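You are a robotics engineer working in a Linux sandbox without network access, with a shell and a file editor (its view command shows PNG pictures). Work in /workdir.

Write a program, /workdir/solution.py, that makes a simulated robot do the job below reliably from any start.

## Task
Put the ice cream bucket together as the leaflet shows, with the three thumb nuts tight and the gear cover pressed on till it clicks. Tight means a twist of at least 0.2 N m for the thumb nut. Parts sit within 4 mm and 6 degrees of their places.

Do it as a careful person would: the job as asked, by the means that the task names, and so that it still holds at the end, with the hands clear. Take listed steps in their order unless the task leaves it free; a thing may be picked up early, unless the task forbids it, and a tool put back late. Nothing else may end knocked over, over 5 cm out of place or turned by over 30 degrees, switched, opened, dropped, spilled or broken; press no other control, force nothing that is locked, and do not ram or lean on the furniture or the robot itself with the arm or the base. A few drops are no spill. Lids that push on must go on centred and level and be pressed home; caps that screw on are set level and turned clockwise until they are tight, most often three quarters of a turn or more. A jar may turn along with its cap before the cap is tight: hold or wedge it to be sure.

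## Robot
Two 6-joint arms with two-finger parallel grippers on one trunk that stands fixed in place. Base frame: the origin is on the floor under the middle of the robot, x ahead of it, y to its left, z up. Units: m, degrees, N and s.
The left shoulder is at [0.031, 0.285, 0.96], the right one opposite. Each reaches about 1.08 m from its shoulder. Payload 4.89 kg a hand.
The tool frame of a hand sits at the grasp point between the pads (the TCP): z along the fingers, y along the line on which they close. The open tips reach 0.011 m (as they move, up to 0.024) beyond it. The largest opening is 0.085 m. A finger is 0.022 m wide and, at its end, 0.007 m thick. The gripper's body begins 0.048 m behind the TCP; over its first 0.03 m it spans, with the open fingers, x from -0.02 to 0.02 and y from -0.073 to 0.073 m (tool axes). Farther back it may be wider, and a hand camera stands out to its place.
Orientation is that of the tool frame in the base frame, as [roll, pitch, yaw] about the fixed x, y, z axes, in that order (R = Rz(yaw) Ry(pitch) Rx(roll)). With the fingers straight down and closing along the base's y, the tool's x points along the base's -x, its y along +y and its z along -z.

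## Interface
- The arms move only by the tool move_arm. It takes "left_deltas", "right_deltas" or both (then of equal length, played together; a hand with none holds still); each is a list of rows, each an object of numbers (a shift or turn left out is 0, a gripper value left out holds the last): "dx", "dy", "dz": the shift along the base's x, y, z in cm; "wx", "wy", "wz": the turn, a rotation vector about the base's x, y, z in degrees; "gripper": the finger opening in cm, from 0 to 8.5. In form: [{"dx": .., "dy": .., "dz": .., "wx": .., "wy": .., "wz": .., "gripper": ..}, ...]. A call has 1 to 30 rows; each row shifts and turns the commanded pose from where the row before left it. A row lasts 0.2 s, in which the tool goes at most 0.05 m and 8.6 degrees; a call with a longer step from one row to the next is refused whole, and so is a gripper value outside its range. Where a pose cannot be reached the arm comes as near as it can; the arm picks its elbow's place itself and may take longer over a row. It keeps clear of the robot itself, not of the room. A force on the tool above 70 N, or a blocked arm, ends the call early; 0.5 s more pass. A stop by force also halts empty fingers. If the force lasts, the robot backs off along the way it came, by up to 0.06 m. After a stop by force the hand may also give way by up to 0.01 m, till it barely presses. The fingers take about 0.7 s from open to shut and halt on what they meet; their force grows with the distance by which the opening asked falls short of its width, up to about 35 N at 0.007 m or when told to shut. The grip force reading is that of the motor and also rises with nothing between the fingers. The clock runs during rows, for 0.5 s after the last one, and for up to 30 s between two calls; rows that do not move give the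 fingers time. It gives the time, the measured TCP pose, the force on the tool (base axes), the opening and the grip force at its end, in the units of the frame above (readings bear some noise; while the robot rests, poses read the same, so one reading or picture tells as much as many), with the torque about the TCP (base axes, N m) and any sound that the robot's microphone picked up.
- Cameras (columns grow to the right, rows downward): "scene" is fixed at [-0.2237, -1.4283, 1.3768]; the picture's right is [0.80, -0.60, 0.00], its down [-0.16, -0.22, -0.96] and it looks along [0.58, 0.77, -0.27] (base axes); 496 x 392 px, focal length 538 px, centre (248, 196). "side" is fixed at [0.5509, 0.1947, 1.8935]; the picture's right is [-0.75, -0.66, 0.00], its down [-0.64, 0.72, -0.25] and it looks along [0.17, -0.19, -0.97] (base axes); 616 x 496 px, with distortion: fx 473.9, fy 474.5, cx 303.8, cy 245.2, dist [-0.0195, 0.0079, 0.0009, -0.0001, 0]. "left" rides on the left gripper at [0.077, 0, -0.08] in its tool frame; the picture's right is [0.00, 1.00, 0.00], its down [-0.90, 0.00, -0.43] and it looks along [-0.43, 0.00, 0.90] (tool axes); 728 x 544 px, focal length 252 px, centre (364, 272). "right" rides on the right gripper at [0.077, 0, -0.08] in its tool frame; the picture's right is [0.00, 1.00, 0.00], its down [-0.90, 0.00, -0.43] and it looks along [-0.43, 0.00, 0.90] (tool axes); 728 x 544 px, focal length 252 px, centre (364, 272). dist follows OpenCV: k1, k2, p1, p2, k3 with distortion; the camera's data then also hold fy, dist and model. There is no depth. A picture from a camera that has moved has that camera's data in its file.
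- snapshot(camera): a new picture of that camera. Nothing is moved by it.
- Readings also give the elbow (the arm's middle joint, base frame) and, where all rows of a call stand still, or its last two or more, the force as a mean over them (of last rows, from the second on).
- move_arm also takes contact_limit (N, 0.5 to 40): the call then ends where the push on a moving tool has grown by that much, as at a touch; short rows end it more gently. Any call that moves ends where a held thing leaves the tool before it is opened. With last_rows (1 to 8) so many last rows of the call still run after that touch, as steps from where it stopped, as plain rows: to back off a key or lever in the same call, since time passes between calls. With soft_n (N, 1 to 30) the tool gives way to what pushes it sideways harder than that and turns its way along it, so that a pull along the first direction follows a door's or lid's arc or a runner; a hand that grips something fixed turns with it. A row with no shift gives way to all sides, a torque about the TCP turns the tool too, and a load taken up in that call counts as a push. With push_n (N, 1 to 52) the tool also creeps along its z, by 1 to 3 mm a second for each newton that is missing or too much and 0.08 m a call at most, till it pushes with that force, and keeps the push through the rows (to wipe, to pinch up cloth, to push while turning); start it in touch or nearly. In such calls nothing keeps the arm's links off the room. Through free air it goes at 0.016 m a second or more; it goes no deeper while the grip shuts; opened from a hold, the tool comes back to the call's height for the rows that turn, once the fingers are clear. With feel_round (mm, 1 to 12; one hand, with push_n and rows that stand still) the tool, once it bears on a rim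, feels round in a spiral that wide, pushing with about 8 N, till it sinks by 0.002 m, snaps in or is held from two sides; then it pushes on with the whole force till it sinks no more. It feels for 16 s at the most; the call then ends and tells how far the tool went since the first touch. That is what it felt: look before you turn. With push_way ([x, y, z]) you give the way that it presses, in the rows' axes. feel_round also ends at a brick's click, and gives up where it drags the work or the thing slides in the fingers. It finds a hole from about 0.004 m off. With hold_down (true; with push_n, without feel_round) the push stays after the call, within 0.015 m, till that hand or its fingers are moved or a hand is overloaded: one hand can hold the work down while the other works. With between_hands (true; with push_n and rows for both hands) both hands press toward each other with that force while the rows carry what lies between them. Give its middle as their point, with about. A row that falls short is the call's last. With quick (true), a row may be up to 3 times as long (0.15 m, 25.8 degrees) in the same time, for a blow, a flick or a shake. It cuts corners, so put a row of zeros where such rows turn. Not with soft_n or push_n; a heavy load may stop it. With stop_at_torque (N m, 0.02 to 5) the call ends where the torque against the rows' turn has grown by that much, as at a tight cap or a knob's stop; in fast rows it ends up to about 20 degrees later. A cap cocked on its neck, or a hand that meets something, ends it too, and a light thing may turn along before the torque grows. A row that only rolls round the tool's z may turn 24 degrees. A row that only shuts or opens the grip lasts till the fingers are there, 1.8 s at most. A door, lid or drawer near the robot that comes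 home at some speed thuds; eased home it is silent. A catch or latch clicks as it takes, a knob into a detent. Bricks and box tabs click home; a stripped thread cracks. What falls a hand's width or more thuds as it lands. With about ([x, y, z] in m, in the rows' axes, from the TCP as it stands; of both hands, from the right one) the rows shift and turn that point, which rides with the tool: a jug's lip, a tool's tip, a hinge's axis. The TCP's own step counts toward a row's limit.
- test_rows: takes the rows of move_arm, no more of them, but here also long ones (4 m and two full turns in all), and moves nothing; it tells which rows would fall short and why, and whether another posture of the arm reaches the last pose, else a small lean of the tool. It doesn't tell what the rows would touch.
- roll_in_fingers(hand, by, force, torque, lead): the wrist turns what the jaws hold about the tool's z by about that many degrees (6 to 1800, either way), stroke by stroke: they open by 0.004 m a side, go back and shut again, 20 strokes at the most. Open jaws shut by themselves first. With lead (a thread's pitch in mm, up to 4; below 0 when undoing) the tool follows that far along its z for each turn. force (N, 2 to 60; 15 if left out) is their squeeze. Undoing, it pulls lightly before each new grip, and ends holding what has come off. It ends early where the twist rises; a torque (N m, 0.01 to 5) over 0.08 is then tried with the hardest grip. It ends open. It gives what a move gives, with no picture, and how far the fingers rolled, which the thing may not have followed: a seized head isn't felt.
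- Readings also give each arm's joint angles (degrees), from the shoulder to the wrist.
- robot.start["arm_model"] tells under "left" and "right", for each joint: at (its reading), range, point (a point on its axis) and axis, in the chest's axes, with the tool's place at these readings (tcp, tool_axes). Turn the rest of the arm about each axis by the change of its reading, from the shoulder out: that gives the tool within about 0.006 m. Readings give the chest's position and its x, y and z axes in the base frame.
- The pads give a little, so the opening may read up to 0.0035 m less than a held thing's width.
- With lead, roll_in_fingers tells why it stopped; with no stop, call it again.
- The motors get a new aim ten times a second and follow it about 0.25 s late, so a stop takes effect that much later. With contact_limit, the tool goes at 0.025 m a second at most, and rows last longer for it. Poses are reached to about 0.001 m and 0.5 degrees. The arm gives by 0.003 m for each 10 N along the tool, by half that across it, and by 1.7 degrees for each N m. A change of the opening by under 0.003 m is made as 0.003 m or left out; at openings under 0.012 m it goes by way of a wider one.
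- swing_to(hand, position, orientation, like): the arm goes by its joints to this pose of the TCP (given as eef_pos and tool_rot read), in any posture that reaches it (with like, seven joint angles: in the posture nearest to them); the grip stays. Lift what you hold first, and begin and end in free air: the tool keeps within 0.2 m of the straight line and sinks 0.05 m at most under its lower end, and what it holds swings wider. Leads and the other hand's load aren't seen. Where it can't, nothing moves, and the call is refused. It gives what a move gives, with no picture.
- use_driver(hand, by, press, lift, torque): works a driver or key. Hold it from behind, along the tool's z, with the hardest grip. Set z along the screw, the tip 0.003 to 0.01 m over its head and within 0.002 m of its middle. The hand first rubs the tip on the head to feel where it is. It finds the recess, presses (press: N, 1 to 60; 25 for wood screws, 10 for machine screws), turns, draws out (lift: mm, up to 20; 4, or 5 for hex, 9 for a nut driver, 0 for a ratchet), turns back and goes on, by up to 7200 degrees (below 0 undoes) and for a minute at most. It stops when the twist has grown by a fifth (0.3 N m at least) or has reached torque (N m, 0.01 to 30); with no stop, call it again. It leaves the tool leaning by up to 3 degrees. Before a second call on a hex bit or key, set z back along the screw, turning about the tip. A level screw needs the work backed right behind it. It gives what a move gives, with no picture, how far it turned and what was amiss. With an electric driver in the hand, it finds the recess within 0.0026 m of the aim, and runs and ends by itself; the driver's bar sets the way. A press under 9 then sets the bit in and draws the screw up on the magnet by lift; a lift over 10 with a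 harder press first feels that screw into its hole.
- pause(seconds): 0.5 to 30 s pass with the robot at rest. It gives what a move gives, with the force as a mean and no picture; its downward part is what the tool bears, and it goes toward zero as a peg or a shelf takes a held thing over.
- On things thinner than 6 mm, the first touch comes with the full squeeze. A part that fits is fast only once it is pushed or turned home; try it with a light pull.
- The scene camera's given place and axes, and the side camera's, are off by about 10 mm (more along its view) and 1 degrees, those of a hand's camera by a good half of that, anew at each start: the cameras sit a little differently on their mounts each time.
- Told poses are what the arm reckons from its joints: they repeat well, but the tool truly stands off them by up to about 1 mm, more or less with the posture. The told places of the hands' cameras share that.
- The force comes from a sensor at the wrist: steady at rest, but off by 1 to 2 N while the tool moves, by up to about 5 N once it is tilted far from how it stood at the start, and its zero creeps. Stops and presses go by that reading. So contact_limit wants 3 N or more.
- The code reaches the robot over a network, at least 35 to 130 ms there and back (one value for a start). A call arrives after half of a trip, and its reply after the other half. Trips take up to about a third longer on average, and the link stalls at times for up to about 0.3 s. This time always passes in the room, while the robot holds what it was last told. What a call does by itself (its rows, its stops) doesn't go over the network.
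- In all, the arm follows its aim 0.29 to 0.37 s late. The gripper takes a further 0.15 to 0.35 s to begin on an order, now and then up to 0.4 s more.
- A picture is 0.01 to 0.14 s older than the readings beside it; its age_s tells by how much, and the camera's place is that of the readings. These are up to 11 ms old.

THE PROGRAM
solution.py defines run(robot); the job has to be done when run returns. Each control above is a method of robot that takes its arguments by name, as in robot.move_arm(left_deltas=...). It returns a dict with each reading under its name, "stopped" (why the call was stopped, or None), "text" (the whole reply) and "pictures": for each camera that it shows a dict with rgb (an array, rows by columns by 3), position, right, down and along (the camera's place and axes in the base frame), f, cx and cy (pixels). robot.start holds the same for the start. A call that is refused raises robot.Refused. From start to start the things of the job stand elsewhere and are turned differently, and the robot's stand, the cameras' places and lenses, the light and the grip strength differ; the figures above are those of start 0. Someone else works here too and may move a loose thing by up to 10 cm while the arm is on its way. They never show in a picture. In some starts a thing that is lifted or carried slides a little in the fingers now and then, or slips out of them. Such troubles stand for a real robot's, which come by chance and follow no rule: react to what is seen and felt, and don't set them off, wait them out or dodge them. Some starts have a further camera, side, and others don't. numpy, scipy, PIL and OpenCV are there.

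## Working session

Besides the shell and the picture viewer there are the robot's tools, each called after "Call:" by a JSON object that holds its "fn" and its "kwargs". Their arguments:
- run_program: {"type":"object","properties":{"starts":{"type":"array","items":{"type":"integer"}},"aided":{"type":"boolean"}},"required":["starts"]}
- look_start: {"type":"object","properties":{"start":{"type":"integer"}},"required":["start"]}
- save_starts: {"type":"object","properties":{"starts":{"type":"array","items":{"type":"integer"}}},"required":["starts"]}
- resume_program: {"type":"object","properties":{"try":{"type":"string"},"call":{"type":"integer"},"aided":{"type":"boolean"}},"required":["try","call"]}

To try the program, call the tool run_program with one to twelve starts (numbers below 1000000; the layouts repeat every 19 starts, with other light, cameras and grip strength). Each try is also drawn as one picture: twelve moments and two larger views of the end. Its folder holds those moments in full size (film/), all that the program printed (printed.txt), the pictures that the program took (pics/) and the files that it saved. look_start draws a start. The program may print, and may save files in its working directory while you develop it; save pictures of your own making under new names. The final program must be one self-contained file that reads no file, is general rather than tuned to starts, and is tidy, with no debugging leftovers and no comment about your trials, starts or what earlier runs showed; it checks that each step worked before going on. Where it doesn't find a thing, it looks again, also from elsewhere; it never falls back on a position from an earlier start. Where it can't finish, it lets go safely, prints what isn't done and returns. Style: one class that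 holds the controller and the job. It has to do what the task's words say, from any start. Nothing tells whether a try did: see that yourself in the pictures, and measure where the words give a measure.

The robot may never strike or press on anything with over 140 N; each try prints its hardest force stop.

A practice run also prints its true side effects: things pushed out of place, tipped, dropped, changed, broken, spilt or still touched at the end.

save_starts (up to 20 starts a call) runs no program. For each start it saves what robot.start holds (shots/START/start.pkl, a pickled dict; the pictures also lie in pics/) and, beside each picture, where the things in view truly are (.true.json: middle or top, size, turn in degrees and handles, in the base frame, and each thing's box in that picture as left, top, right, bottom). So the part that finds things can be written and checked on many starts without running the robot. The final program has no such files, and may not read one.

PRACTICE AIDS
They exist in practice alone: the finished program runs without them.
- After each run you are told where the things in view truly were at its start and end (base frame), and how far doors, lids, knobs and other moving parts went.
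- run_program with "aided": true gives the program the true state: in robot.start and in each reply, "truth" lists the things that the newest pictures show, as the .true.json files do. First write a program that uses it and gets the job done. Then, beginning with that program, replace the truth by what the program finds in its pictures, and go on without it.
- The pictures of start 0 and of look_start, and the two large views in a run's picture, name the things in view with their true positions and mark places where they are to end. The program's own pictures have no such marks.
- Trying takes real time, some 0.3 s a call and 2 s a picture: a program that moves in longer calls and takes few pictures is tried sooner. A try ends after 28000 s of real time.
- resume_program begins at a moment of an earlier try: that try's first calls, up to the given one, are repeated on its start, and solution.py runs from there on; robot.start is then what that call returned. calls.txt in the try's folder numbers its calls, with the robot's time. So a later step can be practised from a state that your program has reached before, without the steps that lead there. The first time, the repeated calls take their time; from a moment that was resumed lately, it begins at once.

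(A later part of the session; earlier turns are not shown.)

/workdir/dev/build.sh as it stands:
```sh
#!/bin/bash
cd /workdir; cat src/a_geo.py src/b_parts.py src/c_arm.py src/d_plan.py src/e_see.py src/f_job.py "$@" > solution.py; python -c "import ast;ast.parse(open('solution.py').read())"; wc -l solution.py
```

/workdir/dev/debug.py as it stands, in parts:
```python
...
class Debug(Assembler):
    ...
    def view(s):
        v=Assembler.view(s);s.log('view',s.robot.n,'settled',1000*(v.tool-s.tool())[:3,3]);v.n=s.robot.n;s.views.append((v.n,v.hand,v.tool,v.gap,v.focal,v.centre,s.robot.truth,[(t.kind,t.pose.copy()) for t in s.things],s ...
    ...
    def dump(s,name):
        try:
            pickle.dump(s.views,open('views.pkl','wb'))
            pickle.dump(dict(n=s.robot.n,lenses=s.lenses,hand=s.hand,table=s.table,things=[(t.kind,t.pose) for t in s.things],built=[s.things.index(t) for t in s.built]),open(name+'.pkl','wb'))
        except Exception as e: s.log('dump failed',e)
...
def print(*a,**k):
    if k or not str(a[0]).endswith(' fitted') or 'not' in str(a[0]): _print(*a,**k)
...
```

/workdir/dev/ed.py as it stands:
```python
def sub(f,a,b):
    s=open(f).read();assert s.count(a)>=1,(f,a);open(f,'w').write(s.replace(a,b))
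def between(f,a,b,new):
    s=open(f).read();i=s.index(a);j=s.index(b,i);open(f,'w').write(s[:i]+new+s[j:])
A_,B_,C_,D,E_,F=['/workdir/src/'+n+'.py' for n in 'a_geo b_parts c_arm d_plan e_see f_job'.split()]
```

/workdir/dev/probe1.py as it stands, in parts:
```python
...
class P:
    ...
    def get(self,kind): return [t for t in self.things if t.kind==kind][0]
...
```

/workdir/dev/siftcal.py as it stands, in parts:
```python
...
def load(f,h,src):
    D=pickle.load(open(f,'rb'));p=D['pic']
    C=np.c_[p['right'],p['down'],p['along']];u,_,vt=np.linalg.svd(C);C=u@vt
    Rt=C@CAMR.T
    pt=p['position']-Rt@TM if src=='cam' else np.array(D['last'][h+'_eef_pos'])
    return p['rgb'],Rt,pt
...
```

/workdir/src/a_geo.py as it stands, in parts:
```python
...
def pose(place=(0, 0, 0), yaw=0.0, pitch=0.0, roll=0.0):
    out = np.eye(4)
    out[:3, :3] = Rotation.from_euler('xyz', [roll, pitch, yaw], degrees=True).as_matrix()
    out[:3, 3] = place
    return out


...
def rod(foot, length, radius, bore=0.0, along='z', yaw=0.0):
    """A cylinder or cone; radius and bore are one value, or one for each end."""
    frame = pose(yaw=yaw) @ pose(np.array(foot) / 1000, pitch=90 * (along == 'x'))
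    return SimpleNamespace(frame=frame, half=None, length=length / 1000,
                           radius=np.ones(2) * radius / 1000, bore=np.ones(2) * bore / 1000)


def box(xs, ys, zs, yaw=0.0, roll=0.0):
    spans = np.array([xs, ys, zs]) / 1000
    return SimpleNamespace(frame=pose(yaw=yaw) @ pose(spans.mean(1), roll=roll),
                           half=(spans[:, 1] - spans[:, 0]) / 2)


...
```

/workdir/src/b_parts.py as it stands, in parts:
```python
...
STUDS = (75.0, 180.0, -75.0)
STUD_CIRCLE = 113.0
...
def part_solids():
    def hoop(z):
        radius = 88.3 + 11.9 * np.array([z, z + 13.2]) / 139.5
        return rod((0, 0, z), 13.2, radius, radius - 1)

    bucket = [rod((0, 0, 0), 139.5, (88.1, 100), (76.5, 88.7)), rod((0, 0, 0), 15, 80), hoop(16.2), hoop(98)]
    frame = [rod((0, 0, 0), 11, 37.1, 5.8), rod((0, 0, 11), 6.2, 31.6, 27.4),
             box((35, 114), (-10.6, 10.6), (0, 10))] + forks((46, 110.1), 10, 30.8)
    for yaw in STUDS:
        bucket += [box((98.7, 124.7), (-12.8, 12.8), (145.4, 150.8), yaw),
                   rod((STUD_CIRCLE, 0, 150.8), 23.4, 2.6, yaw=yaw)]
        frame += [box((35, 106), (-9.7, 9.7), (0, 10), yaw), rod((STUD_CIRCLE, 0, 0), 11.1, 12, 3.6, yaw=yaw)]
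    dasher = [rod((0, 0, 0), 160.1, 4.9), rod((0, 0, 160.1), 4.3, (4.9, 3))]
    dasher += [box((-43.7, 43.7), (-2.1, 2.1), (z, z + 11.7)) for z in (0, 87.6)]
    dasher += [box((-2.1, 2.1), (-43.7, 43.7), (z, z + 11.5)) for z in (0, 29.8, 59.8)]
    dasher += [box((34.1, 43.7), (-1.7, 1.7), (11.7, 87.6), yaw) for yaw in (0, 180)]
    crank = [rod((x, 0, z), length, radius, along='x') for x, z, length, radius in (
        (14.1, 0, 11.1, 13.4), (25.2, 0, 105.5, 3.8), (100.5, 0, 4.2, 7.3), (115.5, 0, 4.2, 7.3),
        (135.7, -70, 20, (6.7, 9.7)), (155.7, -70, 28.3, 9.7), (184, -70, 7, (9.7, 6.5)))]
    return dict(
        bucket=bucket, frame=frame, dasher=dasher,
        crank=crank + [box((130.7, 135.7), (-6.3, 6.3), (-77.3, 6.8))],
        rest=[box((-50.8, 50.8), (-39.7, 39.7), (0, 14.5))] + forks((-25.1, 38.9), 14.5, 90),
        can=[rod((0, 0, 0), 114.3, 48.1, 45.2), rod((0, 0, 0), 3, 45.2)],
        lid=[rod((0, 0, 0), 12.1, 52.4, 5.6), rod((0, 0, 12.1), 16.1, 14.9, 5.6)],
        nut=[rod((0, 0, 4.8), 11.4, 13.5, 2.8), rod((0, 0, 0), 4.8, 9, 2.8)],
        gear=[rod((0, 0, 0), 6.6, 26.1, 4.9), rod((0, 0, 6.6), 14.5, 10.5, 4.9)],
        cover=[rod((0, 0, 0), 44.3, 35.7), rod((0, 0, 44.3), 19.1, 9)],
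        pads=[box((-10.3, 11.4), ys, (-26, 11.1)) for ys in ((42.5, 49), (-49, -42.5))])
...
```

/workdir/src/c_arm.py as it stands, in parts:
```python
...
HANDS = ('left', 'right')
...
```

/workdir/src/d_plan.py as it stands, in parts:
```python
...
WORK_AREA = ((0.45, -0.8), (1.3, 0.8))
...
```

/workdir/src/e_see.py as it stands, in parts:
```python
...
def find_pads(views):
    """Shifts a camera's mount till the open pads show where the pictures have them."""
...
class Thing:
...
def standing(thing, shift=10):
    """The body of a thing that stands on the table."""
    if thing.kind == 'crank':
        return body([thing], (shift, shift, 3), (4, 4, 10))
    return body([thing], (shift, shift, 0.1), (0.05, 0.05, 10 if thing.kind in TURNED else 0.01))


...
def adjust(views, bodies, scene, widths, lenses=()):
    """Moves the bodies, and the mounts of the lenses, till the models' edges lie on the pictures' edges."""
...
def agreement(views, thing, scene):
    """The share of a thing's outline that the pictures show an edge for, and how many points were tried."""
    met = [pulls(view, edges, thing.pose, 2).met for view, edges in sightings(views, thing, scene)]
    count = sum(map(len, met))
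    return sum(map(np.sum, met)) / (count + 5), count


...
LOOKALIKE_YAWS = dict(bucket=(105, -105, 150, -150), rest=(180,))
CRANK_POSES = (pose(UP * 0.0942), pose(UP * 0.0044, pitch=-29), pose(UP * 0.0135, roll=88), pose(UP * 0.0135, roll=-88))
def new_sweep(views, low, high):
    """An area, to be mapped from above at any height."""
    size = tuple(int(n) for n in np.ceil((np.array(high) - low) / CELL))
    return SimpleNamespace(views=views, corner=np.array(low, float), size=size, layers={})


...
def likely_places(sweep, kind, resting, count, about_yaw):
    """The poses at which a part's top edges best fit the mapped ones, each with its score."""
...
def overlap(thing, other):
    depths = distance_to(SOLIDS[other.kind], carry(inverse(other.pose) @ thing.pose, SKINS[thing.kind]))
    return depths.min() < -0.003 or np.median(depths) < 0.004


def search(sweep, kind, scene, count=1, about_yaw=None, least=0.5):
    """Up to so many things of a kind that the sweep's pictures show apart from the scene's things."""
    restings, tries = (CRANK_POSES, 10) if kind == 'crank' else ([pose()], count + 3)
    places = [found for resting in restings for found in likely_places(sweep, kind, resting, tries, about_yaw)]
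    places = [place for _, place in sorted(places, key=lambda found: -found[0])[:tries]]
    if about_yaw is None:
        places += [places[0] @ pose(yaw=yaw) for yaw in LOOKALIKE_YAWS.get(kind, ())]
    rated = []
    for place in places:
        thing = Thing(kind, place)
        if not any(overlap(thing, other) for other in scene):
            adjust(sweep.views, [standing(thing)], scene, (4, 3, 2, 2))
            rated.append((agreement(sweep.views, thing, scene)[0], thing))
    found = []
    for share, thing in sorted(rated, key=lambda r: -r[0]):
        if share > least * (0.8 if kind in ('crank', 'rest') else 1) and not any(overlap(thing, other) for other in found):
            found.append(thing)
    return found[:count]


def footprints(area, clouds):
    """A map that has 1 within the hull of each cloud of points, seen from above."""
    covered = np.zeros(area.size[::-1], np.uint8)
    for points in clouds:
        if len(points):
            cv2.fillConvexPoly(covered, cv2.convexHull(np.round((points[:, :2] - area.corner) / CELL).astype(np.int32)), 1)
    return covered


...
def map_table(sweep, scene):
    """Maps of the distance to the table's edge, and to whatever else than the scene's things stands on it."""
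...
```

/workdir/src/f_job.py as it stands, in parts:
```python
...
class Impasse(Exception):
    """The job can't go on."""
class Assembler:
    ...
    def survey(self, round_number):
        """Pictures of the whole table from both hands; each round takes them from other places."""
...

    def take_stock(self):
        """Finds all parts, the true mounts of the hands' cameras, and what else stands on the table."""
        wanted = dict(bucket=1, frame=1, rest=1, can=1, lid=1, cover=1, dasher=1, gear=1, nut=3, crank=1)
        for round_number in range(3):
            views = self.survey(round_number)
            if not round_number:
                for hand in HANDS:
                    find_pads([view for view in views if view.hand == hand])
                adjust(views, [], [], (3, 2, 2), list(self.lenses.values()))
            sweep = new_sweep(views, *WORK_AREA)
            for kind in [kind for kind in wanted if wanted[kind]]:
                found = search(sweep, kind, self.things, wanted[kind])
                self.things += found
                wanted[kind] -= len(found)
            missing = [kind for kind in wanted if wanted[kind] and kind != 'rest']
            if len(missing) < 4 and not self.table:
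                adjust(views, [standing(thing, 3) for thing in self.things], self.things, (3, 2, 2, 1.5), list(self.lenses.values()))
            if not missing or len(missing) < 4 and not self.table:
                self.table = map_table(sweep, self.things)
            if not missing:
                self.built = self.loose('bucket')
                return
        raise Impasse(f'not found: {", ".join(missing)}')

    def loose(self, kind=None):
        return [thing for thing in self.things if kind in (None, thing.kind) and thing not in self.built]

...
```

```bash
cd /workdir && python - <<'E'
exec(open('dev/ed.py').read())
between(F,"    def take_stock(self):","    def loose(self",'''    def calibrate(self, views):
        """Finds the true mounts of the hands' cameras: first by the pads, then by the plainest things on the table."""
        lenses, marks = list(self.lenses.values()), []
        for hand in HANDS:
            find_pads([view for view in views if view.hand == hand])
        adjust(views, [], [], (3, 2, 2), lenses)
        sweep = new_sweep(views, *WORK_AREA)
        for kind in ('bucket', 'frame', 'can', 'lid', 'cover', 'gear'):
            marks += search(sweep, kind, marks, least=0)
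        for _ in range(2):
            adjust(views, [standing(mark) for mark in marks], marks, (6, 5, 4, 3, 2, 2), lenses)

    def take_stock(self):
        """Finds all parts, and what else stands on the table."""
        wanted = dict(bucket=1, frame=1, rest=1, can=1, lid=1, cover=1, dasher=1, gear=1, nut=3, crank=1)
        for round_number in range(3):
            views = self.survey(round_number)
            if not self.table:
                self.calibrate(views)
            sweep = new_sweep(views, *WORK_AREA)
            for kind in [kind for kind in wanted if wanted[kind]]:
                found = search(sweep, kind, self.things, wanted[kind])
                self.things += found
                wanted[kind] -= len(found)
            missing = [kind for kind in wanted if wanted[kind] and kind != 'rest']
            if len(missing) < 4:
                bodies = [standing(thing, 3) for thing in self.things]
                adjust(views, bodies, self.things, (3, 2, 2, 1.5), list(self.lenses.values()))
                self.table = map_table(sweep, self.things)
            if not missing:
                self.built = self.loose('bucket')
                return
        raise Impasse(f'not found: {", ".join(missing)}')

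''')
between(E_,"def search(sweep","def footprints",'''def search(sweep, kind, scene, count=1, about_yaw=None, least=0.5):
    """Up to so many things of a kind that the sweep's pictures show apart from the scene's things."""
    restings, tries = (CRANK_POSES, 10) if kind == 'crank' else ([pose()], count + 3)
    places = [found for resting in restings for found in likely_places(sweep, kind, resting, tries, about_yaw)]
    places = [place for _, place in sorted(places, key=lambda found: -found[0])[:tries]]
    if about_yaw is None:
        places += [places[0] @ pose(yaw=yaw) for yaw in LOOKALIKE_YAWS.get(kind, ())]
    rated = []
    for place in places:
        thing = Thing(kind, place)
        if not any(overlap(thing, other) for other in scene):
            adjust(sweep.views, [standing(thing)], scene, (8, 6, 4, 3, 2, 2) if kind == 'can' else (4, 3, 2, 2))
            share = agreement(sweep.views, thing, scene)[0]
            lugs = [Thing('lug', thing.pose @ pose(yaw=stud)) for stud in STUDS if kind == 'bucket']
            if share > least * (0.8 if kind in ('crank', 'rest') else 1):
                rated.append((share + sum(agreement(sweep.views, lug, scene)[0] for lug in lugs), thing))
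    found = []
    for _, thing in sorted(rated, key=lambda r: -r[0]):
        if not any(overlap(thing, other) for other in found):
            found.append(thing)
    return found[:count]


''')
sub(B_,'''    bucket = [rod((0, 0, 0), 139.5''','''    def lug(yaw):
        return [box((98.7, 124.7), (-12.8, 12.8), (145.4, 150.8), yaw), rod((STUD_CIRCLE, 0, 150.8), 23.4, 2.6, yaw=yaw)]

    bucket = [rod((0, 0, 0), 139.5''')
sub(B_,'''        bucket += [box((98.7, 124.7), (-12.8, 12.8), (145.4, 150.8), yaw),
                   rod((STUD_CIRCLE, 0, 150.8), 23.4, 2.6, yaw=yaw)]
''','''        bucket += lug(yaw)
''')
sub(B_,"bucket=bucket, frame=frame, dasher=dasher,","bucket=bucket, lug=lug(0), frame=frame, dasher=dasher,")
E
time J=2 python dev/t6.py runs/015_start{12,6} runs/011_start{20,22,23,24,25,26,27,28,29,33} | cut -c1-260
```

```text
runs/015_start12 marks buc 0.43/1/-1 fra 0.39/2/-0 can 0.36/3/0 lid 0.49/4/0 cov 0.33/2/0 gea 0.58/2/0
     after buc 0.80/1/-0 fra 0.85/1/-0 can 0.74/2/0 lid 0.90/2/0 cov 0.81/1/0 gea 0.85/1/0 cpu 13
     12 buc 0.79/1.2/0 fra 0.85/1.2/-0 res 0.71/1.1/1 can 0.75/2.2/0 lid 0.90/1.5/0 cov 0.83/0.7/0 das 0.69/0.3/-0 gea 0.85/1.0/0 nut 0.90/1.0/0 nut 0.88/0.4/0 nut 0.87/0.2/0 cra 0.60/2.0/0 cpu 37
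runs/015_start6 marks buc 0.61/1/-0 fra 0.54/1/-0 can 0.62/3/0 lid 0.82/2/0 cov 0.53/2/0 gea 0.62/2/0
     after buc 0.81/2/-0 fra 0.75/2/-0 can 0.81/0/0 lid 0.88/1/0 cov 0.79/1/0 gea 0.80/2/0 cpu 13
     12 buc 0.81/1.4/-0 fra 0.73/1.3/-0 res 0.74/0.2/0 can 0.81/0.5/0 lid 0.89/1.3/0 cov 0.80/0.4/0 das 0.79/0.6/1 gea 0.79/2.1/0 nut 0.84/1.0/0 nut 0.79/1.9/0 nut 0.70/1.7/0 cra 0.68/0.8/0 cpu 37
runs/011_start20 marks buc 0.56/1/0 fra 0.67/2/-0 can 0.52/1/0 lid 0.57/1/0 cov 0.60/0/0 gea 0.74/2/0
     after buc 0.71/1/0 fra 0.69/3/-0 can 0.78/1/0 lid 0.89/1/0 cov 0.78/1/0 gea 0.84/3/0 cpu 12
     12 buc 0.71/0.9/0 fra 0.70/2.7/-0 res 0.71/0.5/0 can 0.78/1.3/0 lid 0.91/0.8/0 cov 0.78/0.9/0 das 0.75/0.9/0 gea 0.84/2.8/0 nut 0.73/2.7/0 nut 0.69/1.4/0 nut 0.56/2.0/0 cra 0.64/1.4/-0 cpu 36
runs/011_start22 marks buc 0.63/1/1 fra 0.62/2/0 can 0.59/0/0 lid 0.82/1/0 cov 0.77/1/0 gea 0.61/2/0
     after buc 0.76/1/0 fra 0.77/2/0 can 0.73/1/0 lid 0.88/1/0 cov 0.87/1/0 gea 0.81/3/0 cpu 12
     12 buc 0.74/0.7/0 fra 0.78/1.7/0 res 0.77/1.1/0 can 0.72/0.7/0 lid 0.88/1.3/0 cov 0.87/1.2/0 das 0.66/0.6/-0 gea 0.81/2.5/0 nut 0.78/2.1/0 nut 0.75/1.2/0 nut 0.69/1.5/0 cra 0.59/0.5/0 cpu 36
runs/011_start23 marks buc 0.55/0/0 fra 0.43/1/-0 can 0.72/2/0 lid 0.64/2/0 cov 0.69/0/0 gea 0.52/2/0
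     after buc 0.75/1/1 fra 0.80/2/0 can 0.71/1/0 lid 0.88/2/0 cov 0.82/1/0 gea 0.85/2/0 cpu 11
     12 buc 0.73/1.1/0 fra 0.78/1.8/0 res 0.66/0.6/0 can 0.71/1.0/0 lid 0.88/1.5/0 cov 0.84/1.1/0 das 0.74/1.2/0 gea 0.84/2.2/0 nut 0.75/0.1/0 nut 0.73/0.5/0 nut 0.64/0.8/0 cra 0.58/1.3/0 cpu 36
runs/011_start24 marks buc 0.71/1/0 fra 0.61/2/-1 can 0.73/1/0 lid 0.86/2/0 cov 0.66/2/0 gea 0.78/1/0
     after buc 0.87/1/0 fra 0.82/2/-0 can 0.78/2/0 lid 0.89/2/0 cov 0.90/1/0 gea 0.81/1/0 cpu 12
     12 buc 0.87/0.8/0 fra 0.82/1.8/-0 res 0.78/-1.0/0 can 0.78/1.5/0 lid 0.89/1.6/0 cov 0.90/1.4/0 das 0.79/1.5/-0 gea 0.81/0.8/0 nut 0.87/1.2/0 nut 0.84/0.8/0 nut 0.82/1.1/0 cra 0.65/1.4/-1 cpu 36
runs/011_start25 marks buc 0.68/1/-0 fra 0.66/1/-0 can 0.65/1/0 lid 0.74/1/0 cov 0.51/1/0 gea 0.64/1/0
     after buc 0.81/1/-0 fra 0.73/2/-0 can 0.81/1/0 lid 0.93/0/0 cov 0.88/1/0 gea 0.87/2/0 cpu 12
     12 buc 0.81/1.2/-0 fra 0.71/1.9/-0 res 0.78/1.1/0 can 0.82/0.6/0 lid 0.93/0.6/0 cov 0.88/0.9/0 das 0.78/0.5/1 gea 0.87/2.1/0 nut 0.80/0.6/0 nut 0.67/1.2/0 nut 0.62/0.5/0 cra 0.70/0.9/0 cpu 37
runs/011_start26 marks buc 0.70/1/0 fra 0.58/2/0 can 0.65/1/0 lid 0.86/1/0 cov 0.83/1/0 gea 0.73/1/0
     after buc 0.75/1/0 fra 0.80/2/0 can 0.76/1/0 lid 0.87/1/0 cov 0.84/1/0 gea 0.86/2/0 cpu 12
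     12 buc 0.74/0.8/0 fra 0.79/2.2/0 res 0.72/1.1/-0 can 0.77/0.8/0 lid 0.87/0.6/0 cov 0.85/0.7/0 das 0.72/0.6/-1 gea 0.82/2.0/0 nut 0.90/1.8/0 nut 0.79/1.2/0 nut 0.73/1.8/0 cra 0.48/2.4/0 cpu 37
runs/011_start27 marks buc 0.73/1/0 fra 0.57/1/-0 can 0.76/1/0 lid 0.90/1/0 cov 0.87/1/0 gea 0.65/2/0
     after buc 0.80/2/-0 fra 0.81/2/-0 can 0.77/1/0 lid 0.90/1/0 cov 0.86/0/0 gea 0.83/3/0 cpu 12
     12 buc 0.79/1.9/-0 fra 0.79/2.0/-0 res 0.75/0.6/0 can 0.76/0.9/0 lid 0.90/0.8/0 cov 0.86/0.6/0 das 0.77/0.4/-0 gea 0.82/2.7/0 nut 0.83/2.2/0 nut 0.79/1.5/0 nut 0.81/2.9/0 cra 0.58/0.7/-0 cpu 37
runs/011_start28 marks buc 0.65/1/-1 fra 0.67/2/0 can 0.72/2/0 lid 0.83/2/0 cov 0.71/3/0 gea 0.85/2/0
     after buc 0.66/1/-0 fra 0.74/2/0 can 0.81/2/0 lid 0.94/2/0 cov 0.83/2/0 gea 0.88/2/0 cpu 12
     12 buc 0.65/1.1/-0 fra 0.72/2.1/0 res 0.82/2.0/-0 can 0.83/2.2/0 lid 0.95/2.2/0 cov 0.86/2.1/0 das 0.74/1.3/0 gea 0.87/2.1/0 nut 0.72/1.5/0 nut 0.70/1.2/0 nut 0.52/1.7/0 cra 0.56/1.5/-0 cpu 36
runs/011_start29 marks buc 0.64/2/0 fra 0.68/1/-0 can 0.50/1/0 lid 0.74/1/0 cov 0.75/2/0 gea 0.72/1/0
     after buc 0.74/1/0 fra 0.75/1/0 can 0.75/2/0 lid 0.77/1/0 cov 0.88/2/0 gea 0.83/2/0 cpu 13
     12 buc 0.71/1.5/0 fra 0.75/0.5/0 res 0.71/1.5/-0 can 0.75/1.6/0 lid 0.77/1.3/0 cov 0.88/1.6/0 das 0.70/1.6/0 gea 0.82/1.7/0 nut 0.85/1.4/0 nut 0.79/1.4/0 nut 0.70/1.2/0 cra 0.60/1.8/0 cpu 37
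runs/011_start33 marks buc 0.70/0/-0 fra 0.69/2/0 can 0.61/2/0 lid 0.84/3/0 cov 0.78/2/0 gea 0.75/1/0
     after buc 0.76/1/-0 fra 0.82/2/0 can 0.65/2/0 lid 0.90/3/0 cov 0.84/2/0 gea 0.83/1/0 cpu 12
     12 buc 0.77/0.7/-0 fra 0.82/1.7/0 res 0.70/1.6/0 can 0.65/2.0/0 lid 0.90/2.5/0 cov 0.84/2.1/0 das 0.66/1.8/-0 gea 0.85/0.8/0 nut 0.85/1.1/0 nut 0.81/0.9/0 nut 0.66/1.6/0 cra 0.53/2.5/-0 cpu 37
real	3m43.272s
user	7m18.266s
sys	0m2.709s
```

```bash
cd /workdir && python - <<'E'
exec(open('dev/ed.py').read())
sub(E_,"about_yaw=None, least=0.5)","about_yaw=None, least=0.45)")
sub(E_,"least * (0.8 if","least * (0.9 if")
E
dev/build.sh dev/debug.py; cat dev/fake.py | head -60
mkdir -p /tmp/smoke && cd /tmp/smoke && cat > s.py <<'E'
import pickle,glob,json,cv2,os,numpy as np
src=open('/workdir/solution.py').read();G={'__name__':'solution_x'};exec(compile(src,'solution.py','exec'),G)
st=pickle.load(open('/workdir/shots/12/start.pkl','rb'))
files=sorted((f for f in glob.glob('/workdir/runs/015_start12/pics/*.json') if 'true' not in f and '/000_' not in f),key=lambda f:int(os.path.basename(f).split('_')[0]))
class R:
    start=st
    class Refused(Exception): pass
    def move_arm(s,**k): return dict(text='',stopped=None)
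    def snapshot(s,camera):
        f=files.pop(0);p=json.load(open(f));p['rgb']=cv2.imread(f[:-4]+'png')[...,::-1].copy();assert camera in f;return dict(pictures={camera:p})
d=G['Debug'](R());d.travel=lambda *a,**k:None
d.take_stock();d.dump('end');print(open('log.txt').read()[-1500:]);print(os.listdir('.'))
E
python s.py
```

```text
1680 solution.py
# planner-only dry run: a kinematic stand-in for the robot, true poses as the scene
import os,sys
exec(open('/workdir/dev/lib.py').read());exec(compile(open('/workdir/src/f_job.py').read(),'/workdir/src/f_job.py','exec'))
import re
def layout(s):
    th=true_things(s)
    if not any(t.kind=='rest' for t in th):
        c=[t for t in th if t.kind=='crank']
        if c and c[0].raw['tilt']<5: th.append(Thing('rest',c[0].pose@pose((0.0713,0,-0.0942))))
    raw={t['name']:t for f in glob.glob(f'/workdir/shots/{s%19}/pics/*.true.json') for t in json.load(open(f))['things']}
    return th,raw
class Dry(Assembler):
    def __init__(self,s,table):
        self.things,raw=layout(s);self.table=table;self.built=[t for t in self.things if t.kind=='bucket'];self.hand='right';self.load=None;self.sounds=[]
        self.T={'left':pose((0.45,0.5,1.08))@DOWN,'right':pose((0.6,-0.3,1.08))@DOWN};self.G={'left':0.085,'right':0.085};self.rows=0;self.log=[]
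    def tool(self,hand=None): return self.T[hand or self.hand]
    def gap(self): return self.G[self.hand]
    def take_stock(self): pass
    def follow(self,path,gap=None,**o):
        if gap is not None: self.G[self.hand]=gap
        self.rows+=len(path)+4
        for p in path:
            if not posture(self.hand,p).reached: self.log.append('UNREACH');break
        self.T[self.hand]=path[-1]
        if self.load: self.relocate(self.load.thing,self.tool()@self.load.pose)
        return True
    def take(self,plan):
        self.w=PARTS[plan.thing.kind].width;self.log.append(f'{plan.thing.kind}:{plan.hand[0]}{180-lean_of(plan.thing.pose@plan.grip):.0f}/{plan.cost:.0f}');Assembler.take(self,plan)
    def grip(self,gap): self.G[self.hand]=gap or self.w
    def call(self,c,**a):
        if a.get('push_n',0)>20: self.sounds.append('snap')
        return 'torque'
    def view(self): return None
    def look(self,t=None): pass
    def check(self,*a): pass
    def find_again(self,t): list(islice(self.views_round(middle_of(t),0.11),2))
    def find_slot(self,c):
        self.use(min(HANDS, key=lambda hand: posture(hand, raised(c.pose, 0.2) @ DOWN).stretch));self.log.append('(%d views)'%len(list(self.views_round(c.pose[:3,3],0.19))));return True
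    def confirm(self,t,stud,proud=0):
        assert len(list(islice(self.views_round(t.pose[:3,3],0.1),2)))==2;t.pose=t.pose.copy();t.pose[2,3]=self.seat_of(t.kind,stud)[2,3]
    def set_down(self,p): self.log.append('>(%.2f %.2f)'%tuple(p[:2,3]));Assembler.set_down(self,p)
    def pull_bucket(self,sh): Assembler.pull_bucket(self,sh);self.log.append('pull(%.2f %.2f)->(%.2f %.2f)'%(*sh[:2],*self.built[0].pose[:2,3]))
def table_for(s):
    th,raw=layout(s);corner=np.array(WORK_AREA[0]);size=(340,640)
    def fill(P): return cv2.fillConvexPoly(np.zeros(size[::-1],np.uint8),cv2.convexHull(np.round((P[:,:2]-corner)/CELL).astype(np.int32)),1)
    return raw
if __name__=='__main__' and sys.argv[0].endswith('fake.py'):
    if not os.path.exists('/tmp/tables.pkl'):
        p,V,L=pickle.load(open('/tmp/ba2.pkl','rb'));del V
        pickle.dump({s:map_table(new_sweep(survey_views(s,L[s]),*WORK_AREA),true_things(s)) for s in STARTS},open('/tmp/tables.pkl','wb'))
    TB=pickle.load(open('/tmp/tables.pkl','rb'));_p=print
    for s in map(int,sys.argv[1:]):
        D=Dry(s,TB[s]);t0=time.time();print=lambda *a:D.log.append('['+' '.join(map(str,a))+']') if 'fitted'not in str(a[0])[-7:] else None
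        D.work();_p(s,f'{time.time()-t0:.0f}s rows {D.rows}',' '.join(D.log),flush=True)
2.7   19.3]
   4    0.0 cpu   1  view 4 settled [ 217.9 -342.8  -11.2]
   5    0.0 cpu   1  view 5 settled [ 257.5 -181.6  -31. ]
   6    0.0 cpu   1  view 6 settled [257.9  36.6 -30.9]
   7    0.0 cpu   1  view 7 settled [ 296.3 -113.7  -12. ]
   7    0.0 cpu   1  > park
   8    0.0 cpu   1  view 8 settled [  52.2 -230.3   65.8]
   9    0.0 cpu   1  view 9 settled [ 292.5 -300.7   26.6]
  10    0.0 cpu   1  view 10 settled [292.6  -1.3  26.7]
  11    0.0 cpu   1  view 11 settled [172.4  99.7  -3.3]
  12    0.0 cpu   1  view 12 settled [214.  -60.3 -24.8]
  13    0.0 cpu   1  view 13 settled [ 213.9 -280.2  -25. ]
  14    0.0 cpu   1  view 14 settled [ 253.9 -131.2   -3.9]
  14    0.0 cpu  41  FOUND bucket [723.9  58.1 739.9] -177 
  14    0.0 cpu  41  FOUND frame [845.2 443.6 740.2] 93 
  14    0.0 cpu  41  FOUND rest [ 726.6 -313.   739.9] -99 
  14    0.0 cpu  41  FOUND can [ 975.7 -259.6  739.9] 0 
  14    0.0 cpu  41  FOUND lid [1002.3 -457.3  740. ] 0 
  14    0.0 cpu  41  FOUND cover [992.3 -65.3 740.1] 0 
  14    0.0 cpu  41  FOUND dasher [ 725.3 -145.8  740. ] 111 
  14    0.0 cpu  41  FOUND gear [634. 388. 740.] 0 
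  14    0.0 cpu  41  FOUND nut [662.8 264.  740. ] 0 
  14    0.0 cpu  41  FOUND nut [645.1 469.8 740. ] 0 
  14    0.0 cpu  41  FOUND nut [776.7 255.2 740. ] 0 
  14    0.0 cpu  41  FOUND crank [ 739.1 -243.3  833.3] -100 
  14    0.0 cpu  41  MOUNT left [-4.8  1.  11.9] [ 0.6  0.2 -0.6]
  14    0.0 cpu  41  MOUNT right [-3.9 -0.8  6. ] [-0.7 -0.1 -0. ]

['end.pkl', 'log.txt', 'views.pkl', 's.py']
```

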